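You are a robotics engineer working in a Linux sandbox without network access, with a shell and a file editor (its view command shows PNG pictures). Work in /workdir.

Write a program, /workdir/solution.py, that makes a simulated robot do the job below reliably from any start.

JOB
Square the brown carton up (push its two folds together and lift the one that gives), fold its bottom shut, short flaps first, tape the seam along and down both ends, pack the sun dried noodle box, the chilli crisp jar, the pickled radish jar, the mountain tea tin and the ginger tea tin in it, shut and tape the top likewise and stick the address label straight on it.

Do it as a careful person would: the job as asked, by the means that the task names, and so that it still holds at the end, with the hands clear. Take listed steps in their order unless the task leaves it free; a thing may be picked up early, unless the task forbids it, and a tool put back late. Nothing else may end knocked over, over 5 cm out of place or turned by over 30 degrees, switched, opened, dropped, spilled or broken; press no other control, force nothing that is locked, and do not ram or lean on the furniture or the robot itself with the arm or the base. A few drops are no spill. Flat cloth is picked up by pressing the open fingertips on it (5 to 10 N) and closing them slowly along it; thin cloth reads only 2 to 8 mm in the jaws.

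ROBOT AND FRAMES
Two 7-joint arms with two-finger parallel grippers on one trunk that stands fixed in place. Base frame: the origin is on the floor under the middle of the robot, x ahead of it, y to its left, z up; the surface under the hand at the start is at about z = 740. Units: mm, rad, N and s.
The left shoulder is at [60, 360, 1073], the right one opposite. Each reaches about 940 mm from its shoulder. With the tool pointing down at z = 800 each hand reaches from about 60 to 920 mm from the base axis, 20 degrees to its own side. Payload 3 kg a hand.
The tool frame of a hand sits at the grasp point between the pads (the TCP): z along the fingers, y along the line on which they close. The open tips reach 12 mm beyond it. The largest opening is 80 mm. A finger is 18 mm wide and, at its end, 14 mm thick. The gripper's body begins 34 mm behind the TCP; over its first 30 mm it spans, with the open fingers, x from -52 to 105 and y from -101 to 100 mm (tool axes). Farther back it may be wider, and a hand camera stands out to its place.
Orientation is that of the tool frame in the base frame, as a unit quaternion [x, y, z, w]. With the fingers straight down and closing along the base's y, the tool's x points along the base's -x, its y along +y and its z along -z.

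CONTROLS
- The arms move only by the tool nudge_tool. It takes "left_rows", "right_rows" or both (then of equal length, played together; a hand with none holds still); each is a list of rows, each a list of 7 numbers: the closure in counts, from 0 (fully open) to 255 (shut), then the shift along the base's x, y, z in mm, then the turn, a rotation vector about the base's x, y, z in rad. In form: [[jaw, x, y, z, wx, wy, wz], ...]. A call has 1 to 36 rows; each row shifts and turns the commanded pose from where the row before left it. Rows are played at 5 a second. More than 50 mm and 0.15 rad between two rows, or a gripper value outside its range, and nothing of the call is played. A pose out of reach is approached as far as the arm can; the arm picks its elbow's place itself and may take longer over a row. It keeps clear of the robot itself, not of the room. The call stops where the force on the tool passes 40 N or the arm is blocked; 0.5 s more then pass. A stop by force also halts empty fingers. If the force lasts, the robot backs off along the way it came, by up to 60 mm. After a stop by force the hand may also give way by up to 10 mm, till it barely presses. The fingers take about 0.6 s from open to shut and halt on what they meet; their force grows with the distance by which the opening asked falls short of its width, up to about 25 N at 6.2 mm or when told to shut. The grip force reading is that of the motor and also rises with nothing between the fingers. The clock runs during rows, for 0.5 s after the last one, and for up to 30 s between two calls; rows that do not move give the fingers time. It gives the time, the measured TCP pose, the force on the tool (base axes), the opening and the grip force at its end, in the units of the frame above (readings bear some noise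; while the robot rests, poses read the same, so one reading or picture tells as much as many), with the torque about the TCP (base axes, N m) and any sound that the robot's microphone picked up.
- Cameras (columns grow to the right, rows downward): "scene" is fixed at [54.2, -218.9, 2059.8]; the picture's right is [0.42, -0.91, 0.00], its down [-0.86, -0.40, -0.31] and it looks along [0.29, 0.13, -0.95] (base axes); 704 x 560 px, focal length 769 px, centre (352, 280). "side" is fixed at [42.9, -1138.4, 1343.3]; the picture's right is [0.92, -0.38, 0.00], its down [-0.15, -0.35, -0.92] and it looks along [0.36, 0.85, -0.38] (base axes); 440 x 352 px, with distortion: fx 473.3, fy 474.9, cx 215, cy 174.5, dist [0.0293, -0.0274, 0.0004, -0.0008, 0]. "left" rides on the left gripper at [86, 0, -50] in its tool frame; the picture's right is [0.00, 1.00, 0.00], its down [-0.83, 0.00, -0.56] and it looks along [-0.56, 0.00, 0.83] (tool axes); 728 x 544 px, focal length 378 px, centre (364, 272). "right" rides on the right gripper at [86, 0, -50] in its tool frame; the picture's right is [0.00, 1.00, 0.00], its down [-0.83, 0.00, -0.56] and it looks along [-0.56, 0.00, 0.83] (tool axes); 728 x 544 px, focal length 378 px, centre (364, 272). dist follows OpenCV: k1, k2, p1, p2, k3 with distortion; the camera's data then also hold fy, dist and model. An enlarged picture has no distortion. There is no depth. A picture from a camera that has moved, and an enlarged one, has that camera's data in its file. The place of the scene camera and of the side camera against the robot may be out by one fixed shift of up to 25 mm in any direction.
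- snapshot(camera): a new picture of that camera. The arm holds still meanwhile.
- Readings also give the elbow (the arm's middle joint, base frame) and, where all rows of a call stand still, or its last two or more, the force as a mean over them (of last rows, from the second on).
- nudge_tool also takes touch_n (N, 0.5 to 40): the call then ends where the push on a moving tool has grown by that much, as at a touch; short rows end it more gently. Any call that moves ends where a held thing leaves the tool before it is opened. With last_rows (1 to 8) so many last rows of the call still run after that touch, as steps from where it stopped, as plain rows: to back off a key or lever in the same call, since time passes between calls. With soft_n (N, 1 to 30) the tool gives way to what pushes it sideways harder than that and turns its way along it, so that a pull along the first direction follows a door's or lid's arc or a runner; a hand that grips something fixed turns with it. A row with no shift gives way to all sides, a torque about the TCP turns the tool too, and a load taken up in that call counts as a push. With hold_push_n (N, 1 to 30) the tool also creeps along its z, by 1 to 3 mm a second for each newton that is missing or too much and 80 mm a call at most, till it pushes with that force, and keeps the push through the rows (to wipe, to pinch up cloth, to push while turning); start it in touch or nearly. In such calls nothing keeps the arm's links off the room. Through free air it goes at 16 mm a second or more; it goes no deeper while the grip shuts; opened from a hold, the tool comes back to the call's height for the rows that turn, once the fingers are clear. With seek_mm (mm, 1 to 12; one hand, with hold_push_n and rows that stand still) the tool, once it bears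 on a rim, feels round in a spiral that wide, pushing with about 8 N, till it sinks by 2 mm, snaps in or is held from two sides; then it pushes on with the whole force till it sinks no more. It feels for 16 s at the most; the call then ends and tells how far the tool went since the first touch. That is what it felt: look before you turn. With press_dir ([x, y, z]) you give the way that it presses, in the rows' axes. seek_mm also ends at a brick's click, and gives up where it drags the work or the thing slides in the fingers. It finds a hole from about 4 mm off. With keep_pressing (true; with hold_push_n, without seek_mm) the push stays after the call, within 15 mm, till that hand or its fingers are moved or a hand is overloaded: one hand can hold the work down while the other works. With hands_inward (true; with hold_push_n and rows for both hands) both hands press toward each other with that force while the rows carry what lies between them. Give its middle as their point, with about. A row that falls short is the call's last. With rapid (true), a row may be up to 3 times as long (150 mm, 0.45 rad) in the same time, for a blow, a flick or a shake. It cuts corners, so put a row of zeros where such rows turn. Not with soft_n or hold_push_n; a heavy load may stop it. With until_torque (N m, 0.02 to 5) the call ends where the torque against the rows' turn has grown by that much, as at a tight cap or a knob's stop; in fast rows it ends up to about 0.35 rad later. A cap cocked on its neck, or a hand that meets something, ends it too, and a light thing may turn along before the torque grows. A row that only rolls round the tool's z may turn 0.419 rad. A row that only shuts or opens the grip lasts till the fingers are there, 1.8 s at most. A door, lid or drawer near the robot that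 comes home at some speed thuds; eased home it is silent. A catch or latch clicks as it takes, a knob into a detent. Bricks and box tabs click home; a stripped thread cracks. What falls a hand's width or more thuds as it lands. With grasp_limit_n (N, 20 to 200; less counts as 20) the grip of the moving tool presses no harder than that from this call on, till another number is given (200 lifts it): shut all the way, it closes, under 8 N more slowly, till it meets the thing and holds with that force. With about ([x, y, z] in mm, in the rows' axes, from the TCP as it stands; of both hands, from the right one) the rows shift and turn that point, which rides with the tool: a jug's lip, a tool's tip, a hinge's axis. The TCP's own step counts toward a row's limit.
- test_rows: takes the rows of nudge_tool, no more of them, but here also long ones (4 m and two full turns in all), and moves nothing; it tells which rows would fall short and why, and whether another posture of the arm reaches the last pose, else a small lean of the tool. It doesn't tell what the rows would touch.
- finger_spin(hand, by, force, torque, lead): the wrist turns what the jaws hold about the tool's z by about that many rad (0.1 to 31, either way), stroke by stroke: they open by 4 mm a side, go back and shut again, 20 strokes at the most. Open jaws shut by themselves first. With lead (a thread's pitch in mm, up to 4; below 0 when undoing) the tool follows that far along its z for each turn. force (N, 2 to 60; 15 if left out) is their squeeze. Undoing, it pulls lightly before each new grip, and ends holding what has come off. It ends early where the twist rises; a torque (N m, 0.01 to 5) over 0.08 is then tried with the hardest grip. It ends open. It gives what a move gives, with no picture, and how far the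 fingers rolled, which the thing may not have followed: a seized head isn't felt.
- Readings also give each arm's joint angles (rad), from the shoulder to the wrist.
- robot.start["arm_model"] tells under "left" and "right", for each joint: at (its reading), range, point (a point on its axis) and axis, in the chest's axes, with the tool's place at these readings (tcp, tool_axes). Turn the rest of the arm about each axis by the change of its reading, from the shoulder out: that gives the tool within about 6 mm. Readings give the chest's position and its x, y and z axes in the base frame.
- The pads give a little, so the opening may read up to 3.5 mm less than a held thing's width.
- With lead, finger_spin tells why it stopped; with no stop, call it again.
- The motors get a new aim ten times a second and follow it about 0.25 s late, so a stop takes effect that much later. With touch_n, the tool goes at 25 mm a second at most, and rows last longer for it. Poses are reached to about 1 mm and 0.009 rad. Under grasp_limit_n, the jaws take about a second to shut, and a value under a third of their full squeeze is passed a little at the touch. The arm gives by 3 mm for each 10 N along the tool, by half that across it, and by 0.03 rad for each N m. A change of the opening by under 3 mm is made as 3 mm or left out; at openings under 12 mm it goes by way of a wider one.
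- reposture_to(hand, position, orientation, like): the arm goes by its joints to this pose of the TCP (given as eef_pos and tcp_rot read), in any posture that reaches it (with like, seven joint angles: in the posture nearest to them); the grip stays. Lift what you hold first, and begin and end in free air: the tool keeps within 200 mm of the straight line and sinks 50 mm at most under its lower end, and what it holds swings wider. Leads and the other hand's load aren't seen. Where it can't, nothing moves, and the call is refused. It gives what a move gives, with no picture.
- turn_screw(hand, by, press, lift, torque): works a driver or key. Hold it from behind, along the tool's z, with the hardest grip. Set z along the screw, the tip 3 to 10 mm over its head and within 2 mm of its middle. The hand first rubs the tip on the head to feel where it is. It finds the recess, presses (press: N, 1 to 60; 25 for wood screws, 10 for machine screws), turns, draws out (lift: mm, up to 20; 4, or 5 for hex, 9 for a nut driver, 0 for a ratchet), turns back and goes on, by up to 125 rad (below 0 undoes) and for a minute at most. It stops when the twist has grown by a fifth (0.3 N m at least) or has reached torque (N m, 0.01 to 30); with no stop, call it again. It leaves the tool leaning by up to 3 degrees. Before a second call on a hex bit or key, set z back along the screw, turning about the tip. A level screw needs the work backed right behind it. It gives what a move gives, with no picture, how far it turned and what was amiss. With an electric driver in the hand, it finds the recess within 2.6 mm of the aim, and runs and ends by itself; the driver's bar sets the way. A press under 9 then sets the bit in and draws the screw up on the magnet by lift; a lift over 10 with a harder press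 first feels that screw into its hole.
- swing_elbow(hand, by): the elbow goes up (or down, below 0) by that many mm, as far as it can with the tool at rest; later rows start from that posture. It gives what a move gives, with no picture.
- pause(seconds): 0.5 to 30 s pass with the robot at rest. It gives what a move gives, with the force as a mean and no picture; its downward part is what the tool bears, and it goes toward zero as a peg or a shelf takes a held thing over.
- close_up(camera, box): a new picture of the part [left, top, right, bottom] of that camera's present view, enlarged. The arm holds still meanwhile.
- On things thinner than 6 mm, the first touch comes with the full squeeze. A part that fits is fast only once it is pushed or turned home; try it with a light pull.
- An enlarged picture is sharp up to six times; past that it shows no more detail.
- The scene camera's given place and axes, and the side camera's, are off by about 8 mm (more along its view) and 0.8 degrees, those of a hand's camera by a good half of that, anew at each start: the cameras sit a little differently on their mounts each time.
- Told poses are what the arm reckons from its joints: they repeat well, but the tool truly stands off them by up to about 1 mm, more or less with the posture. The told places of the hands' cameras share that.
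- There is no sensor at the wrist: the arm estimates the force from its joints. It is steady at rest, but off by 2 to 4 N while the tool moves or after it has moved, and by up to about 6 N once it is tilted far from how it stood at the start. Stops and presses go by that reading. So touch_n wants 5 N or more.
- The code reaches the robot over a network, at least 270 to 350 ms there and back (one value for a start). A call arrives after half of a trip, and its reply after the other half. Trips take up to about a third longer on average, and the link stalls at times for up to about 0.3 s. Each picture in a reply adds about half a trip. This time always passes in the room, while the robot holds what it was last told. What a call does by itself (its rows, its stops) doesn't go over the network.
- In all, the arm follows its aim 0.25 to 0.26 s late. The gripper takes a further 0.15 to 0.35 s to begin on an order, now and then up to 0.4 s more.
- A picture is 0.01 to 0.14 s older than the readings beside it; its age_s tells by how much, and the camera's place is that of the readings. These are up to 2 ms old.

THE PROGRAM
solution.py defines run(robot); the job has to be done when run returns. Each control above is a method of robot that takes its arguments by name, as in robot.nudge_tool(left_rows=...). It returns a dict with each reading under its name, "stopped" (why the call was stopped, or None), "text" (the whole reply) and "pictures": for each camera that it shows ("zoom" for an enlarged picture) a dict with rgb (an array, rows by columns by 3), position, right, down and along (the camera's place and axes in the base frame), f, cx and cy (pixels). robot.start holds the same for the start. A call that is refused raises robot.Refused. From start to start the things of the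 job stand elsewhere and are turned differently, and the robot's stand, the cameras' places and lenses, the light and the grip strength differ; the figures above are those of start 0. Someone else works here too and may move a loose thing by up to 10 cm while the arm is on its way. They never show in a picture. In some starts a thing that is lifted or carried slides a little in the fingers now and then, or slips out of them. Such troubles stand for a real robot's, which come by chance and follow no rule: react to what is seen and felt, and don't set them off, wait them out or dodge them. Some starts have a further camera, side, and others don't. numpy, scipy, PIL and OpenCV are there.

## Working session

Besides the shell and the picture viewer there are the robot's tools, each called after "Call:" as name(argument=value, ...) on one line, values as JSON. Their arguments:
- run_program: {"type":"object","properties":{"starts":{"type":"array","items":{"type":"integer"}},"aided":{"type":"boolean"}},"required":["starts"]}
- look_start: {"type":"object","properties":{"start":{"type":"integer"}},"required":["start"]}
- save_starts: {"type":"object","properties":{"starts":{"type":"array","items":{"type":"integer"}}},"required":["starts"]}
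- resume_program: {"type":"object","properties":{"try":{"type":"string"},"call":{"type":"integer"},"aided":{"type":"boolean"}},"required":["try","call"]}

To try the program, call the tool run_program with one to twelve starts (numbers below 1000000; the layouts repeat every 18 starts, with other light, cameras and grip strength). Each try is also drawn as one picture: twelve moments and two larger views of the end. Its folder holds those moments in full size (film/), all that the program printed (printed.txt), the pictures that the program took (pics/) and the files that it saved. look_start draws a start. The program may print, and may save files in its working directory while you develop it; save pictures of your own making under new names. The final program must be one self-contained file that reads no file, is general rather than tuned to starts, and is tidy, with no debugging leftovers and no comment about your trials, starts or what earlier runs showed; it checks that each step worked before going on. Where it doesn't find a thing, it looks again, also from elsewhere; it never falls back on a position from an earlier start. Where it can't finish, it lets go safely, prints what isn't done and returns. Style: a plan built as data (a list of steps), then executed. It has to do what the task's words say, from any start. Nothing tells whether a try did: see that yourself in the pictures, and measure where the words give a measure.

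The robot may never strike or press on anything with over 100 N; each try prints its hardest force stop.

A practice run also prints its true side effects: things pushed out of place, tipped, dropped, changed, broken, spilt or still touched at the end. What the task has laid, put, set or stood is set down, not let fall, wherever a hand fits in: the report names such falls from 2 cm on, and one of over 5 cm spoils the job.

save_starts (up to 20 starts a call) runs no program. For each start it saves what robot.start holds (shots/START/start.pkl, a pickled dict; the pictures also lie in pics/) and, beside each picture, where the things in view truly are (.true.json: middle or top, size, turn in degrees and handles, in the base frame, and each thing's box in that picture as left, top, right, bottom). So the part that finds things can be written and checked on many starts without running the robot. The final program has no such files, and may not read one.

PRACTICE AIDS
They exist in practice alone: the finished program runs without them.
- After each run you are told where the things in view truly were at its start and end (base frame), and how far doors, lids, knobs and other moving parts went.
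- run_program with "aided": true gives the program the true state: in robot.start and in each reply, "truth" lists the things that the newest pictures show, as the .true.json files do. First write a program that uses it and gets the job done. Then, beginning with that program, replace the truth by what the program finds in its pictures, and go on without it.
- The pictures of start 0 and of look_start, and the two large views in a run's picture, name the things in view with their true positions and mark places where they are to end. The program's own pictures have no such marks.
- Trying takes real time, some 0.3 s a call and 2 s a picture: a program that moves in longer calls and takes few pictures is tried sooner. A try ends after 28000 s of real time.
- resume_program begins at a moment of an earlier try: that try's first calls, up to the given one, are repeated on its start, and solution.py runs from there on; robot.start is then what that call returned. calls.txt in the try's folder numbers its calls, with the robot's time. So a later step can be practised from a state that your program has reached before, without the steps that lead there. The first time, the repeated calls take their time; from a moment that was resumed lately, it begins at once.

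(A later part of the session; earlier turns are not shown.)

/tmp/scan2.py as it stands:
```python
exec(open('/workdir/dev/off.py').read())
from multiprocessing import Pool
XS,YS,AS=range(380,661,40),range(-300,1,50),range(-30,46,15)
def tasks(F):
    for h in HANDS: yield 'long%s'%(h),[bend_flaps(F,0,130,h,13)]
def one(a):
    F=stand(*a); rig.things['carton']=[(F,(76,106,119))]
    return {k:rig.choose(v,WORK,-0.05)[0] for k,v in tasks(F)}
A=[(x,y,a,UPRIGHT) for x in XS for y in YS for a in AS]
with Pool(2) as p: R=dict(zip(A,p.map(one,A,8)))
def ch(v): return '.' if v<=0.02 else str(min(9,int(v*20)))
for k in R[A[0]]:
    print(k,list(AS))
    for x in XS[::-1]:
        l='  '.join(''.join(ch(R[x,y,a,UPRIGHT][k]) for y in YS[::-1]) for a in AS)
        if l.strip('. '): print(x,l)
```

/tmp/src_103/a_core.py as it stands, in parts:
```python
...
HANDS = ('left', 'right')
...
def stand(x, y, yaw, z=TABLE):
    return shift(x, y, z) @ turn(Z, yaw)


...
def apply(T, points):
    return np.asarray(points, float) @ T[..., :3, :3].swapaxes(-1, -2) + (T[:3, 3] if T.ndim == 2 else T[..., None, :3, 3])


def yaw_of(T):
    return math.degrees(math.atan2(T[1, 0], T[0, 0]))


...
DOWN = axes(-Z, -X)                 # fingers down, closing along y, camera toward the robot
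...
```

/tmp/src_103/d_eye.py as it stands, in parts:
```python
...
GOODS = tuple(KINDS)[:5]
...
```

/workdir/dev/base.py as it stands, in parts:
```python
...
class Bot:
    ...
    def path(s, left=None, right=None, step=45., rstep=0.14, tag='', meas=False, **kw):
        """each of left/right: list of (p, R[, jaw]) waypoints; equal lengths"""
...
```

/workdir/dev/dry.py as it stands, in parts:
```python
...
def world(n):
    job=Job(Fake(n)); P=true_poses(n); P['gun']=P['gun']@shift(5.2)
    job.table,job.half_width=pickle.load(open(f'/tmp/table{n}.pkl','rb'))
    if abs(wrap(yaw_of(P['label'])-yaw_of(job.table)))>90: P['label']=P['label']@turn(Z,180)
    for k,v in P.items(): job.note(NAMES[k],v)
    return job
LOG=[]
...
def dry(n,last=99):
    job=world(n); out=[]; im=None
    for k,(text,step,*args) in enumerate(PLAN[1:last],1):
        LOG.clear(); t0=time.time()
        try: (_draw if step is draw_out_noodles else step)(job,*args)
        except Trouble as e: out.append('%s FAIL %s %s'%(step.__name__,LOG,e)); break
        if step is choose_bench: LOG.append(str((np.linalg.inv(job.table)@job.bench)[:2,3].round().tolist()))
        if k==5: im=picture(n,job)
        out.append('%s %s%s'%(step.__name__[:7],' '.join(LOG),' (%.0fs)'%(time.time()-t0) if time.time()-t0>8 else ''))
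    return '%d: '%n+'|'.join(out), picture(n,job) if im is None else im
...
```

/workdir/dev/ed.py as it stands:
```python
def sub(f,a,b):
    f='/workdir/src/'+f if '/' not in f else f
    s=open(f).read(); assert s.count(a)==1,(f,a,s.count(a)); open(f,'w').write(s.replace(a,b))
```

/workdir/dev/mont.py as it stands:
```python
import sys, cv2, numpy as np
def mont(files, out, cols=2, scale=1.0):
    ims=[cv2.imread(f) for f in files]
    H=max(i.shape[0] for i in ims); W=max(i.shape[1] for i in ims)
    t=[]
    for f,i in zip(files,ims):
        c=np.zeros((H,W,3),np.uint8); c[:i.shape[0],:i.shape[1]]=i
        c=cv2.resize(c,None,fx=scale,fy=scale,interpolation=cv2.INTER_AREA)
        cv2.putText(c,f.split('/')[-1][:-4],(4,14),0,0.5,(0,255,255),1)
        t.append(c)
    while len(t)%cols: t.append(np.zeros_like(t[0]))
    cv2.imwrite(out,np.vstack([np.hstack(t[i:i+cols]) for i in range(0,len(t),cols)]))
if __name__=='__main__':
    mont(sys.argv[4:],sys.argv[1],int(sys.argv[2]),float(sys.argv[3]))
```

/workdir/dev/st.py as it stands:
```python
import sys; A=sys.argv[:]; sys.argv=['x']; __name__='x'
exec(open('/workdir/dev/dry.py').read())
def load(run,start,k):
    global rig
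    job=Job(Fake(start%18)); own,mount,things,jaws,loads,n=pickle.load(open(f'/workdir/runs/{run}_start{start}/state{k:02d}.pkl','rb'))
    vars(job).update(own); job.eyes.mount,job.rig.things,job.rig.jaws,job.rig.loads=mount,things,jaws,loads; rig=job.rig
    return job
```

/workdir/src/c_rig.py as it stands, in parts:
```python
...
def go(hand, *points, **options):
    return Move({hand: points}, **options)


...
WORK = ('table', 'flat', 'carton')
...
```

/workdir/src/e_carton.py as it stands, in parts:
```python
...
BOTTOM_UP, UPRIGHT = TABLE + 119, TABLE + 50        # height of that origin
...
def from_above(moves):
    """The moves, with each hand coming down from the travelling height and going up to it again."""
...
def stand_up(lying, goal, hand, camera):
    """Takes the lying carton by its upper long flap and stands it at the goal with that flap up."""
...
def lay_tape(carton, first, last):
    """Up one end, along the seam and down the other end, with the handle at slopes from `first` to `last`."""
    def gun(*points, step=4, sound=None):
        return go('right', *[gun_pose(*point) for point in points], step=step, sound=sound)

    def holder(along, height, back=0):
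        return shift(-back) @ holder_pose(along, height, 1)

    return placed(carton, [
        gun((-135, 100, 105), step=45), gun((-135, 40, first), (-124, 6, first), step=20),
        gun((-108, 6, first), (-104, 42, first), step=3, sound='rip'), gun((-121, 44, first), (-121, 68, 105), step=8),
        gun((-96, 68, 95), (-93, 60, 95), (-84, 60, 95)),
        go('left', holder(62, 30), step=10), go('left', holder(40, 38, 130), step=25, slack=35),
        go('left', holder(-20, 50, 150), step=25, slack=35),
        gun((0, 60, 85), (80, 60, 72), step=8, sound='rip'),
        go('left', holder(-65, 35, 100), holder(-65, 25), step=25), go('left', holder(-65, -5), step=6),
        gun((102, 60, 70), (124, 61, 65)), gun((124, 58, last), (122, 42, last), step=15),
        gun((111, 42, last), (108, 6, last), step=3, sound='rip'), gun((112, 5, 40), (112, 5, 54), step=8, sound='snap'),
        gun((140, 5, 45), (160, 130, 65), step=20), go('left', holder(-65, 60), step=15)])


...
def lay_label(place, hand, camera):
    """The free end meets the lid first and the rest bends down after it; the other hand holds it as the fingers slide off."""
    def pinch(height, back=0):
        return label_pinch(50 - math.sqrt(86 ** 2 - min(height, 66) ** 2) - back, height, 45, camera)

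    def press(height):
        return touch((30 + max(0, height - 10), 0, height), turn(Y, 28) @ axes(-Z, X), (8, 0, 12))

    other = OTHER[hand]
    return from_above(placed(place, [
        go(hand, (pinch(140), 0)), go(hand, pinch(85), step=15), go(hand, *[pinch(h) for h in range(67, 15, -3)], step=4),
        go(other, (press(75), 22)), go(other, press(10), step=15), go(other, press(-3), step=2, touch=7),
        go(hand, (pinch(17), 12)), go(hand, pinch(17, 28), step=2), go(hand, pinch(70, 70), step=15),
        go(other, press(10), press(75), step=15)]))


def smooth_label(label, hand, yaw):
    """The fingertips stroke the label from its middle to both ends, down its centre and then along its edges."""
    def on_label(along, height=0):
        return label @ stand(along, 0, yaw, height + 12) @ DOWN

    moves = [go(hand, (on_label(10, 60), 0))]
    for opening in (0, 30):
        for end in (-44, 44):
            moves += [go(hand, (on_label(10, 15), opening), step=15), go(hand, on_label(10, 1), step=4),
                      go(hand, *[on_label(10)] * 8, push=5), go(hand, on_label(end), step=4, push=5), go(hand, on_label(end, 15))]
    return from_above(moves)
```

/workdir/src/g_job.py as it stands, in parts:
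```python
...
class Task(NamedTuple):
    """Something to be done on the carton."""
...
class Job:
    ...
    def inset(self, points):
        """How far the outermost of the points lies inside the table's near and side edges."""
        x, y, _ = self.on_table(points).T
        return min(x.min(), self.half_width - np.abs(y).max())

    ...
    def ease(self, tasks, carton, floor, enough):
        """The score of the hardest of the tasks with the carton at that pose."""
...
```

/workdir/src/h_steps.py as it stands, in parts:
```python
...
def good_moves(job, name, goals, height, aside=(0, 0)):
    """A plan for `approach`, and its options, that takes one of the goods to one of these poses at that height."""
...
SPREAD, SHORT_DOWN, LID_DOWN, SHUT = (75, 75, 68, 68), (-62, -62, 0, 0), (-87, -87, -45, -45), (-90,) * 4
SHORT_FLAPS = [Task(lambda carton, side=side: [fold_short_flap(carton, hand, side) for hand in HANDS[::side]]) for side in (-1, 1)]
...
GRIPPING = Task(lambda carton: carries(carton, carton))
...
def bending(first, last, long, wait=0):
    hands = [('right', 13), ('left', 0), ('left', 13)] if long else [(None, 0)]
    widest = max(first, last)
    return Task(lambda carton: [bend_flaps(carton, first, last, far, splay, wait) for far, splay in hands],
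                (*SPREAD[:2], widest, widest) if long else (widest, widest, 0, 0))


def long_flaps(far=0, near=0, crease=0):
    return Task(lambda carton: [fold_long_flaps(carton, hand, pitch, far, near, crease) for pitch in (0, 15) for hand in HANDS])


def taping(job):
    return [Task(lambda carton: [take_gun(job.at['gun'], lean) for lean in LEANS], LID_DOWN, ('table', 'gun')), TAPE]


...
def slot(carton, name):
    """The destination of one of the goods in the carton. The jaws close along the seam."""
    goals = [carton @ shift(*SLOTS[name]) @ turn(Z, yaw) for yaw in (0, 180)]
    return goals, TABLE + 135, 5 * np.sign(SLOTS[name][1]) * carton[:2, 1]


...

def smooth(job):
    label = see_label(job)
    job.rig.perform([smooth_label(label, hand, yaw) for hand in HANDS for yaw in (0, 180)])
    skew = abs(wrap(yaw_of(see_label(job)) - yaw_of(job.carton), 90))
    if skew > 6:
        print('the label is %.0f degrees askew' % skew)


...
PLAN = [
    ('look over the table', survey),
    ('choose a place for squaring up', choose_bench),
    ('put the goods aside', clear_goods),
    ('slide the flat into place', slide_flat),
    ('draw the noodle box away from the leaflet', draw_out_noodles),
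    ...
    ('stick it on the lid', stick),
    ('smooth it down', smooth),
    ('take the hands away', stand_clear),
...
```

Call:
resume_program(try="107_start47", call=777, aided=true)

```text
start 47: the program ran to its end; ended at 1925 s after 101 calls; force stops 0; side effects: none; picture: runs/108_start47/film.png
truly, at the start (base frame, mm): sun dried noodle box middle [630.0, -45.0, 760.0], turned -90.0 degrees; brown carton inside top [336.0, -52.0, 813.0], turned -90.0 degrees; chilli crisp jar middle [311.0, 208.0, 772.0], turned -33.0 degrees; pickled radish jar middle [332.0, 110.0, 772.0], turned 99.0 degrees; mountain tea tin middle [460.0, 184.0, 774.0], turned -88.0 degrees; ginger tea tin middle [518.0, 116.0, 774.0], turned -79.0 degrees; address label middle [625.0, 143.0, 815.0], turned -86.0 degrees; carton leaflet middle [774.0, -150.0, 873.0], turned -90.0 degrees; label feeder middle [658.0, 145.0, 777.0], turned -86.0 degrees; red tape gun middle [500.0, -369.0, 769.0], turned 7.0 degrees; brown carton back top flap middle [462.0, -192.0, 751.0], turned to 0.0 degrees (shut 90.0, open 0.0); brown carton right top flap middle [458.0, -222.0, 744.0], turned to -0.0 degrees (shut 90.0, open 0.0); brown carton back wall middle [378.0, -192.0, 751.0], turned to 178.0 degrees (shut 90.0, open 0.0); brown carton right wall middle [378.0, -222.0, 744.0], turned to 2.0 degrees (shut 90.0, open 0.0); brown carton front top flap middle [461.0, -52.0, 742.0], turned to 0.0 degrees (shut 90.0, open 0.0); brown carton left top flap middle [457.0, -22.0, 748.0], turned to 0.0 degrees (shut 90.0, open 0.0)
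truly, at the end (base frame, mm): brown carton middle [475.0, -175.0, 790.0], turned -91.0 degrees; sun dried noodle box middle [409.0, -174.0, 763.0], turned -3.0 degrees; mountain tea tin middle [439.0, -126.0, 781.0], turned -91.0 degrees; ginger tea tin middle [377.0, -125.0, 781.0], turned -92.0 degrees; address label middle [625.0, 143.0, 815.0], turned -86.0 degrees; brown carton right top flap middle [403.0, -238.0, 834.0], turned to 90.0 degrees (shut 90.0, open 0.0); brown carton right wall middle [402.0, -274.0, 790.0], turned to 91.3 degrees (shut 90.0, open 0.0); red tape gun middle [505.0, -377.0, 769.0], turned 7.0 degrees; brown carton front top flap middle [439.0, -175.0, 838.0], turned to 90.3 degrees (shut 90.0, open 0.0); brown carton right bottom flap middle [403.0, -238.0, 745.0], turned to 89.7 degrees (shut 90.0, open 0.0); brown carton back top flap middle [367.0, -170.0, 838.0], turned to 90.3 degrees (shut 90.0, open 0.0); brown carton back wall middle [331.0, -170.0, 790.0], turned to 88.7 degrees (shut 90.0, open 0.0); brown carton left top flap middle [403.0, -106.0, 834.0], turned to 90.0 degrees (shut 90.0, open 0.0); brown carton left bottom flap middle [403.0, -106.0, 745.0], turned to 89.7 degrees (shut 90.0, open 0.0); brown carton left wall middle [405.0, -70.0, 790.0], turned to 91.3 degrees (shut 90.0, open 0.0); carton leaflet middle [774.0, -150.0, 873.0], turned -90.0 degrees
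truly, parts that move: brown carton back top flap turns from 90 (shut) to 0 (open) degrees: 0 at the start, -22.4 to 90.4 on the way, 90.3 at the end; brown carton right top flap turns from 90 (shut) to 0 (open) degrees: -0 at the start, -0 to 91.6 on the way, 90 at the end; brown carton back wall turns from 90 (shut) to 0 (open) degrees: 178 at the start, 88.6 to 178 on the way, 88.7 at the end; brown carton right wall turns from 90 (shut) to 0 (open) degrees: 2 at the start, 2 to 91.4 on the way, 91.3 at the end; brown carton front top flap turns from 90 (shut) to 0 (open) degrees: 0 at the start, -19.1 to 90.3 on the way, 90.3 at the end; brown carton left top flap turns from 90 (shut) to 0 (open) degrees: 0 at the start, 0 to 90.6 on the way, 90 at the end; brown carton right bottom flap turns from 90 (shut) to 0 (open) degrees: 89.7 at the start, 89.7 to 89.7 on the way, 89.7 at the end; brown carton back bottom flap turns from 90 (shut) to 0 (open) degrees: 90 at the start, 90 to 90 on the way, 90 at the end
    score 0.15 #0
   roller [ -1.3 118.5   5.4] F [ 0.1 -1.  -4.9] w 22.1 T [0.27, 0.23, 0.05] 
810 r [407  59 929] F[-1  3 -5] w22 heard: rip
   roller [ -1.9 115.2   2.5] F [-1.3  3.3 -4.7] w 22.3 T [0.91, 0.16, -0.12] gun [-38.2  19.8  12.6] y-90.0 t90
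   roller [ -1.9 113.1   8.6] F [-1.1  2.7 -5.9] w 22.6 T [0.84, 0.12, -0.16] 
813 r [407  57 940] F[-2  3 -6] w23 heard: snap, rip
   roller [ -1.5 111.9  14.8] F [-1.7  2.8 -6.1] w 22.6 T [0.82, 0.08, -0.16] gun [-37.4  20.3  12.7] y-90.0 t89
   roller [ -2.2 112.1  20. ] F [-0.7  2.3 -6. ] w 22.6 T [0.89, 0.26, -0.2] 
816 r [407  56 952] F[-1  1 -5] w23 heard: rip
   roller [ -1.1 111.   26.7] F [-1.4  0.8 -5.4] w 22.8 T [0.87, 0.05, -0.32] gun [-37.3  20.2  12.9] y-90.0 t89
   roller [ -1.5 110.7  32.8] F [-0.6  1.7 -6. ] w 22.8 T [0.85, 0.15, -0.23] 
   roller [ -1.5 110.5  38.6] F [ 1.4  1.7 -4.9] w 22.9 T [0.95, 0.08, -0.15] gun [-37.3  20.9  12.3] y-90.0 t89
822 r [ 404  -39 1028] F[-2  1 11] w22 heard: rip
826 r [ 402 -276 1033] F[-1 -1  9] w22 heard: rip, rip, rip, rip, rip
829 r [ 399 -342 1027] F[ 0 -2 -4] w22 heard: rip
831 r [ 398 -442  931] F[  0 -13  -3] w22 heard: rip
   roller [  -1.2 -114.8   41.3] F [  0.5 -13.4  -2.8] w 22.1 T [-0.39, 0.31, -0.33] 
   roller [  -0.5 -113.4   35.5] F [ -0.6 -10.6   0.7] w 22.3 T [-0.57, -0.05, -0.02] 
833 r [ 398 -440  920] F[ -1 -12   0] w22 heard: rip
   roller [  -1.1 -112.9   29.7] F [ -0.5 -12.    0.1] w 22.3 T [-0.52, 0.02, -0.19] gun [-39.1  15.2  12.2] y88.0 t90
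   roller [  -1.3 -112.1   22.5] F [  1.3 -11.2  -0.9] w 22.6 T [-0.52, 0.05, -0.12] 
   roller [  -1.1 -111.7   17.5] F [ -0.5 -11.3   0.1] w 22.6 T [-0.64, -0.02, -0.18] gun [-38.7  15.1  12.4] y88.0 t90
838 r [ 398 -438  901] F[  1 -12   0] w23 heard: rip
   roller [  -1.9 -111.2   10.6] F [  0.9 -11.5  -0.3] w 22.6 T [-0.71, 0.12, -0.14] 
839 r [ 398 -437  895] F[  0 -10   0] w23 heard: snap, rip
   roller [  -1.5 -110.3    5.1] F [ 0.2 -9.9  0.1] w 22.8 T [-0.66, -0.04, 0.23] gun [-39.2  14.8  13.1] y88.0 t90
841 r [ 400 -364  960] F[-2 -6 -5] w23 heard: snap
866 carton [ 402.8 -175.6   -1. ] -> [ 403.5 -175.1   -1.3  -90.1  -90.   -90.7  -90.6] s0.64 true [ 403.  -172.5  790. ] -1.0 {'back bottom': 90, 'back top': 90, 'back': 89, 'front top': 90, 'left bottom': 90, 'left top': 90, 'left': 91, 'right bottom': 90, 'right top': 90, 'right': 91}
```

```bash
cd /workdir; P=runs/108_start47/pics; python3 dev/mont.py pics/m2.png 2 1 $(ls -v $P/*zoom.png | tail -2);  python3 dev/mont.py pics/m.png 3 1.2 $(ls -v $P/*zoom.png | tail -5 | head -3)
```

```text
(no output)
```

View /workdir/pics/m2.png

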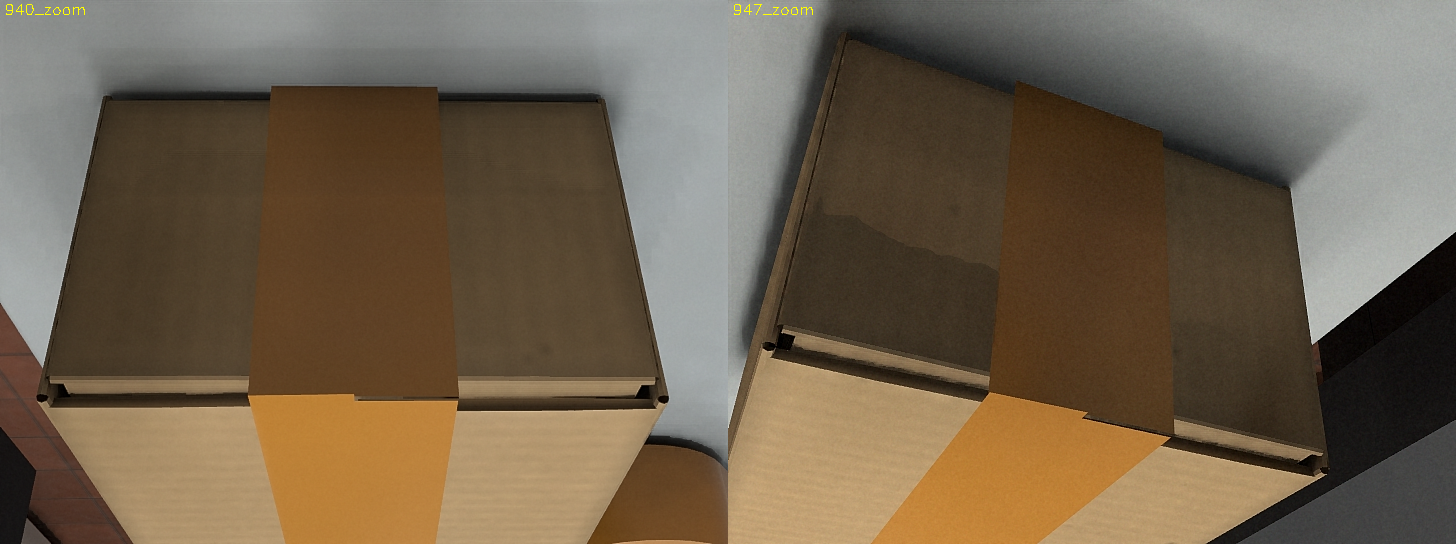

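View /workdir/pics/m.png

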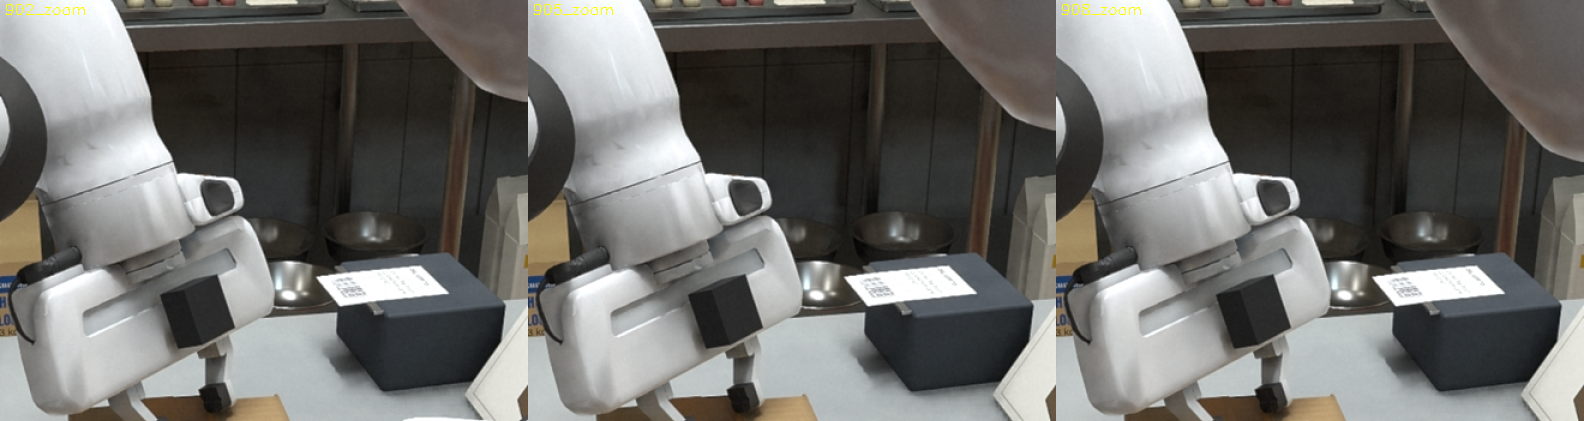

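```bash
cd /workdir; cat > /tmp/e.py <<'E'
exec(open('/workdir/dev/ed.py').read())
sub('e_carton.py', """gun((-135, 40, first), (-124, 6, first), step=20),
        gun((-108, 6, first), (-104, 42, first)""", """gun((-135, 40, first), (-124, 13, first), step=20),
        gun((-108, 13, first), (-104, 44, first)""")
sub('e_carton.py', "gun((-121, 44, first), (-121, 68, 105), step=8)", "gun((-121, 46, first), (-121, 68, 105), step=8)")
sub('e_carton.py', "gun((111, 42, last), (108, 6, last), step=3, sound='rip'), gun((112, 5, 40), (112, 5, 54), step=8, sound='snap'),\n        gun((140, 5, 45),",
 "gun((111, 42, last), (108, 11, last), step=3, sound='rip'), gun((112, 10, 40), (112, 10, 54), step=8, sound='snap'),\n        gun((140, 10, 45),")
sub('e_carton.py', "go(other, press(-3), step=2, touch=7)", "go(other, press(-6), step=1.5, touch=6)")
s=open('/workdir/src/e_carton.py').read(); k=s.index('def smooth_label')
open('/workdir/src/e_carton.py','w').write(s[:k]+'''def press_label(label, hand, yaw):
    """The fingertips dab the label down from its middle outward, along its centre and then along its edges."""
    def over(along, height):
        return label @ stand(along, 0, yaw, height + 12) @ DOWN

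    dabs = [over(along, height) for along in (0, -20, -40, 20, 40) for height in (6, 1, -4, -4, -4, 6)]
    return from_above([go(hand, (over(0, 60), 0)), go(hand, over(0, 6), step=10, guard=10), go(hand, *dabs, step=10),
                       go(hand, (dabs[0], 32)), go(hand, *dabs, step=10)])
''')
sub('h_steps.py', "smooth_label(", "press_label(")
sub('h_steps.py', "def smooth(job):", "def press(job):")
sub('h_steps.py', "('smooth it down', smooth)", "('press it down', press)")
sub('/workdir/dev/dry.py', "out.append('%s %s%s'%(step.__name__[:7],' '.join(LOG),' (%.0fs)'%(time.time()-t0) if time.time()-t0>8 else ''))",
"""L=[l for l in LOG if (l[0]=='@' and l!=was[0] and not was.__setitem__(0,l)) or l[0]=='[' or (l[0] not in '@[' and float(l)<0.16)]
        if L or time.time()-t0>30: out.append('%d%s %s%s'%(k,step.__name__[:7],' '.join(L),' (%.0fs)'%(time.time()-t0) if time.time()-t0>30 else ''))""")
sub('/workdir/dev/dry.py', "job=world(n); out=[]; im=None", "job=world(n); out=[]; im=None; was=['']")
E
python3 /tmp/e.py; bash /tmp/d.sh 2 5 10 17
```

```text
2: 1choose_ [170.0, 10.0]|6square 0.14 @430,-259,0|stand_bottom_up FAIL [] there is no place for the carton where the arms can work on it
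5: 1choose_ [170.0, 55.0]|clear_goods FAIL [] there is no room to put the goods aside
10: 1choose_ [185.0, 25.0]|6square 0.15 @445,-144,0|7stand_b @400,-135,-22|11tip @400,-135,15 0.15|12stand_u @420,-210,0|19fold_sh 0.05
17: 1choose_ [185.0, 40.0]|6square @545,-231,0|7stand_b @460,-210,-22 (46s)|10tape @440,-185,-38|11tip @460,-210,7 @489,-206,7|stand_upright FAIL [] there is no place for the carton where the arms can work on it
```

```bash
cd /workdir; cat dev/scan2.py; cat > dev/upto.py <<'E'
"""upto(n, k): the dry job of layout n before step k, cached"""
exec(open('/workdir/dev/st.py').read())
import os
def upto(n, k, fresh=False):
    global rig
    job = world(n); first = 1
    for j in range(k, 1, -1):
        f = f'/tmp/dry_{n}_{j}.pkl'
        if os.path.exists(f) and not fresh:
            own, job.rig.things = pickle.load(open(f, 'rb')); vars(job).update(own); first = j; break
    for j in range(first, k):
        text, step, *args = PLAN[j]; (_draw if step is draw_out_noodles else step)(job, *args)
        pickle.dump(({a: v for a, v in vars(job).items() if a not in ('rig', 'eyes', 'views', 'way_back')}, job.rig.things), open(f'/tmp/dry_{n}_{j+1}.pkl', 'wb'))
    rig = job.rig; return job
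def table(job, tasks, poses, names):
    print('pose', names)
    for p in poses:
        if job.inset(apply(p, [(-72, 0, 0), (0, 104, 0), (0, -104, 0)])) > 8:
            print('%4d %4d %4d ' % (*p[:2, 3], round(yaw_of(p))), ' '.join('%5.2f' % job.ease([t], p, -0.5, 0.3) for t in tasks), flush=True)
E
cat > /tmp/c.py <<'E'
exec(open('/workdir/dev/upto.py').read())
job=upto(2,7); print({k:v[:2,3].round().tolist() for k,v in job.at.items()})
standing = Task(lambda goal: [stand_up(job.carton, goal, hand, camera) for hand in HANDS for camera in (1, -1)])
table(job,[long_flaps()]+SHORT_FLAPS[:1]+[standing]+taping(job)+[GRIPPING],[stand(x,y,a,BOTTOM_UP) for x in (420,480) for y in (-185,-235,-285) for a in (-37,-22,-7,10)],'long short stand gun tape grip')
E
OMP_NUM_THREADS=1 python3 /tmp/c.py
```

```text
import sys; A=sys.argv[:]; sys.argv=['x']; __name__='x'
exec(open('/workdir/dev/dry.py').read())
n=int(A[1]); job=world(n); rig=job.rig
for k,(text,step,*args) in enumerate(PLAN[1:7],1): (_draw if step is draw_out_noodles else step)(job,*args)
print({k:(v[:2,3].round().tolist(),round(yaw_of(v))) for k,v in job.at.items()})
standing = Task(lambda goal: [stand_up(job.carton, goal, hand, camera) for hand in HANDS for camera in (1, -1)])
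gun=Task(lambda c:[take_gun(job.at['gun'],l) for l in (0,8,-8,16)],LID_DOWN,('table','gun'))
for x,y,yaw in [(420,-135,-30),(420,-160,-30),(400,-160,-30),(400,-135,-30),(440,-135,-37.5),(440,-160,-37.5),(420,-135,-37.5),(420,-185,-22.5),(420,-210,-15),(420,-210,0),(420,-235,-7.5)]:
    c=stand(x,y,yaw,BOTTOM_UP); t0=time.time()
    print(x,y,yaw,[round(float(job.ease([t],c,-1,0.3)),2) for t in [TAPE,GRIPPING,LONG_FLAPS,*SHORT_FLAPS,standing,gun]],round(time.time()-t0))
{'chilli jar': [303.0, -34.0], 'mountain tin': [513.0, 66.0], 'ginger tin': [483.0, 6.0], 'gun': [523.0, -535.0], 'leaflet': [672.0, -318.0], 'noodle box': [363.0, 66.0], 'radish jar': [373.0, -14.0], 'label': [578.0, -2.0]}
pose long short stand gun tape grip
 420 -185  -37   0.16  0.30 -0.17  0.30  0.19  0.14
 420 -185  -22   0.20  0.30 -0.17  0.30  0.12  0.25
 420 -185   -7   0.25  0.30 -0.17  0.30 -0.00  0.30
 420 -185   10   0.30  0.30 -0.17  0.30 -0.02  0.30
 420 -235  -37   0.12  0.30 -0.17  0.30  0.12  0.14
 420 -235  -22   0.17  0.30 -0.17  0.30  0.20  0.25
 420 -235   -7   0.22  0.22 -0.17  0.30  0.16  0.30
 420 -235   10   0.30  0.20 -0.17  0.30 -0.08  0.30
 420 -285  -37   0.11  0.27 -0.50  0.30  0.12  0.15
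 420 -285  -22   0.16  0.12 -0.50  0.30 -0.50  0.27
 420 -285   -7   0.30  0.14 -0.50  0.30 -0.50  0.30
 420 -285   10   0.30  0.17 -0.17  0.30 -0.50  0.30
 480 -185  -37  -0.17  0.30 -0.17  0.30 -0.50  0.30
 480 -185  -22   0.22  0.30 -0.17  0.30 -0.50  0.30
 480 -185   -7   0.30  0.30 -0.17  0.30 -0.50  0.30
 480 -185   10   0.30  0.30 -0.17  0.30 -0.50  0.30
 480 -235  -37  -0.44  0.30 -0.50  0.30 -0.50  0.30
 480 -235  -22   0.20  0.29 -0.50  0.30 -0.50  0.30
 480 -235   -7   0.30  0.30 -0.50  0.30 -0.50  0.30
 480 -235   10   0.30  0.30 -0.17  0.30 -0.50  0.30
 480 -285  -37  -0.50  0.23 -0.50  0.30 -0.50  0.18
 480 -285  -22   0.17  0.29 -0.50  0.30 -0.50  0.30
 480 -285   -7   0.30  0.30 -0.50  0.30 -0.50  0.30
 480 -285   10   0.30  0.30 -0.50  0.30 -0.50  0.30
```

```bash
cd /workdir; cat > /tmp/c.py <<'E'
exec(open('/workdir/dev/upto.py').read())
job=upto(2,7); print(job.carton[:3,3])
for h in HANDS:
  for c in (1,-1):
    print(h,c); why(stand_up(job.carton, stand(420,-235,-22,BOTTOM_UP), h, c))
job=upto(17,12); print({k:v[:2,3].round().tolist() for k,v in job.at.items()}, job.carton[:3,3])
standing = Task(lambda goal: [stand_up(job.carton, goal, hand, camera) for hand in HANDS for camera in (1, -1)])
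def packing(name):
        def variants(carton):
            plan, options = good_moves(job, name, *slot(carton, name))
            return [plan(job.at[name], *option) for option in options]
        return Task(variants, SPREAD, WORK + GOODS)
table(job,[bending(0, 140, False), bending(0, 130, True), long_flaps(19, 19)._replace(touching=WORK + GOODS),packing(GOODS[0]),packing(GOODS[4]),standing],[stand(x,y,a,UPRIGHT) for x in (450,500) for y in (-185,-235,-285) for a in (-15,0,10)],'bendS bendL long noodle ginger stand')
E
OMP_NUM_THREADS=1 python3 /tmp/c.py
```

```text
[ 430.4 -259.8  814. ]
left 1
left [0.18, 0.18, 0.18, 0.17, 0.17, -0.04] err 0 at 19/20 [ 486.8 -262.  1090. ] limit j4 0.79 at 19 j4min 0.89 j6 0.81 {'trunk': (20, -5)}
left -1
left [-3.91] err 3 at 15/20 [ 486.8 -262.   973. ] limit j7 0.00 at 15 j4min 0.82 j6 1.09 {'trunk': (20, -5)}
right 1
right [-26.48] err 156 at 19/20 [ 486.8 -262.  1090. ] limit j6 0.00 at 0 j4min 1.73 j6 0.01 {'trunk': (-36, -5)}
right -1
right [-26.48] err 156 at 19/20 [ 486.8 -262.  1090. ] limit j6 0.00 at 0 j4min 1.73 j6 0.03 {'trunk': (1, -5)}
{'chilli jar': [460.0, 45.0], 'mountain tin': [603.0, 55.0], 'ginger tin': [393.0, 15.0], 'gun': [624.0, -503.0], 'leaflet': [778.0, -300.0], 'noodle box': [594.0, -607.0], 'radish jar': [393.0, -65.0], 'label': [712.0, 4.0]} [ 489.7 -206.1  814. ]
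pose bendS bendL long noodle ginger stand
 450 -185  -15  -0.37 -0.37  0.23  0.29  0.30 -0.37
 450 -185    0  -0.27 -0.27  0.30  0.29 -0.50 -0.27
 450 -185   10  -0.24 -0.08  0.30  0.29 -0.50 -0.08
 450 -235  -15   0.09  0.29  0.21  0.29  0.30  0.17
 450 -235    0  -0.09  0.19  0.30  0.29  0.30  0.29
 450 -235   10  -0.19  0.14  0.30  0.29  0.30  0.30
 450 -285  -15   0.20  0.27  0.13  0.29  0.30 -0.50
 450 -285    0   0.30  0.18  0.21  0.29  0.30 -0.50
 450 -285   10   0.30  0.11  0.10  0.29  0.30 -0.50
 500 -185  -15   0.30 -0.34  0.28  0.29  0.30  0.29
 500 -185    0   0.23  0.00  0.30  0.29  0.30  0.23
 500 -185   10  -0.24  0.16  0.29  0.29 -0.50  0.17
 500 -235  -15   0.30  0.25  0.13  0.29  0.30 -0.50
 500 -235    0   0.30  0.18  0.30  0.29  0.30 -0.50
 500 -235   10   0.25  0.15  0.21  0.29  0.30 -0.47
 500 -285  -15   0.30  0.23  0.13  0.29  0.30 -0.50
 500 -285    0   0.30  0.16  0.17  0.29  0.30 -0.50
 500 -285   10   0.30  0.11  0.15  0.29  0.30 -0.50
```

```bash
cd /workdir && ls -la src dev && wc -l src/*.py && cat dev/mk.py
```

```text
dev:
total 128
drwxr-xr-x 2 agent agent 4096 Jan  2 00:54 .
drwxr-xr-x 8 agent agent 4096 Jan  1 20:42 ..
-rw-r--r-- 1 agent agent 5156 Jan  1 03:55 base.py
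-rw-r--r-- 1 agent agent 3653 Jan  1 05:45 bk.py
-rw-r--r-- 1 agent agent 2186 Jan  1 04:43 col.py
-rw-r--r-- 1 agent agent 2508 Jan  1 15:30 collect.py
-rw-r--r-- 1 agent agent 3183 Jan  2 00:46 dry.py
-rw-r--r-- 1 agent agent  158 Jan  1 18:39 ed.py
-rw-r--r-- 1 agent agent 1832 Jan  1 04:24 fold.py
-rw-r--r-- 1 agent agent  765 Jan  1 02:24 geo.py
-rw-r--r-- 1 agent agent  382 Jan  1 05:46 gun.py
-rw-r--r-- 1 agent agent 1378 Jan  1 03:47 k2.py
-rw-r--r-- 1 agent agent 1939 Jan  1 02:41 kin.py
-rw-r--r-- 1 agent agent 1950 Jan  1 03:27 lay.py
-rw-r--r-- 1 agent agent 1625 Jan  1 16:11 layouts.py
-rw-r--r-- 1 agent agent 1356 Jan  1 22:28 mk.py
-rw-r--r-- 1 agent agent  687 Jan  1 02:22 mont.py
-rw-r--r-- 1 agent agent 3621 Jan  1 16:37 off.py
-rw-r--r-- 1 agent agent 2697 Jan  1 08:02 pl.py
-rw-r--r-- 1 agent agent  912 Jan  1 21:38 scan2.py
-rw-r--r-- 1 agent agent 1912 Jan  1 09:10 scan_fold.py
-rw-r--r-- 1 agent agent  686 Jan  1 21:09 scan_joint.py
-rw-r--r-- 1 agent agent 2118 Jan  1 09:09 scan_tape.py
-rw-r--r-- 1 agent agent 1035 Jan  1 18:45 see.py
-rwxr-xr-x 1 agent agent  296 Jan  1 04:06 show.sh
-rw-r--r-- 1 agent agent 1569 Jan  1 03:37 sq.py
-rw-r--r-- 1 agent agent  407 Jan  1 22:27 st.py
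-rw-r--r-- 1 agent agent 1648 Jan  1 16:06 test_survey.py
-rw-r--r-- 1 agent agent 1715 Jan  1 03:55 tip.py
-rw-r--r-- 1 agent agent  845 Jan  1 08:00 top.py
-rw-r--r-- 1 agent agent 1021 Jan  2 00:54 upto.py

src:
total 120
drwxr-xr-x 2 agent agent  4096 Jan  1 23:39 .
drwxr-xr-x 8 agent agent  4096 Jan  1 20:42 ..
-rw-r--r-- 1 agent agent  4295 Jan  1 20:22 a_core.py
-rw-r--r-- 1 agent agent  5326 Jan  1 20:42 b_arm.py
-rw-r--r-- 1 agent agent 14819 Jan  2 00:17 c_rig.py
-rw-r--r-- 1 agent agent 15418 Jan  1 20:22 d_eye.py
-rw-r--r-- 1 agent agent 18546 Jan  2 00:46 e_carton.py
-rw-r--r-- 1 agent agent 11221 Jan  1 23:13 g_job.py
-rw-r--r-- 1 agent agent 18239 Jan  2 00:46 h_steps.py
-rw-r--r-- 1 agent agent   761 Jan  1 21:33 i_run.py
-rw-r--r-- 1 agent agent  8085 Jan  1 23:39 z_dev.py
  141 src/a_core.py
   93 src/b_arm.py
  271 src/c_rig.py
  283 src/d_eye.py
  333 src/e_carton.py
  235 src/g_job.py
  410 src/h_steps.py
   24 src/i_run.py
  123 src/z_dev.py
 1913 total
"""mk.py SPECS LAST [TAIL]: builds solution.py from src/ with the development tail; SPECS = - or RUN:START:STEP,..."""
import sys, glob, pickle, json, numpy as np
specs, last = sys.argv[1], int(sys.argv[2])
st = pickle.load(open('/workdir/shots/0/start.pkl', 'rb'))
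states = {}
for spec in specs.split(',') if specs != '-' else []:
    run, start, first = spec.split(':'); folder = f'/workdir/runs/{run}_start{start}'
    state = open(f'{folder}/state{int(first):02d}.pkl', 'rb').read(); n = pickle.loads(state)[-1]
    t = [float(l.split()[1]) for l in open(f'{folder}/calls.txt') if l.split()[0] == str(n)][0]
    cams = {}
    for c in ('side', 'scene'):
        for f in sorted(glob.glob(f'/workdir/runs/*_start{start}/pics/000_{c}.json'))[:1]:
            p = json.load(open(f)); import cv2
            cams[c] = {**{k: p[k] for k in ('position', 'right', 'down', 'along', 'f', 'cx', 'cy')}, 'shape': cv2.imread(f[:-4] + 'png').shape[:2]}
    states[t] = state, int(first), cams; print(folder.split('/')[-1], 'call', n, 't', t, list(cams))
s = ''.join(open(f).read() for f in sorted(glob.glob('/workdir/src/*.py')))
s += 'ARM0 = %r\nSTATES = %r\n' % ({'arm_model': st['arm_model']}, states)
s += open(sys.argv[3]).read() if len(sys.argv) > 3 else 'def run(robot):\n    steps(begin(robot), last=%d)\n' % last
open('/workdir/solution.py', 'w').write(s)
```

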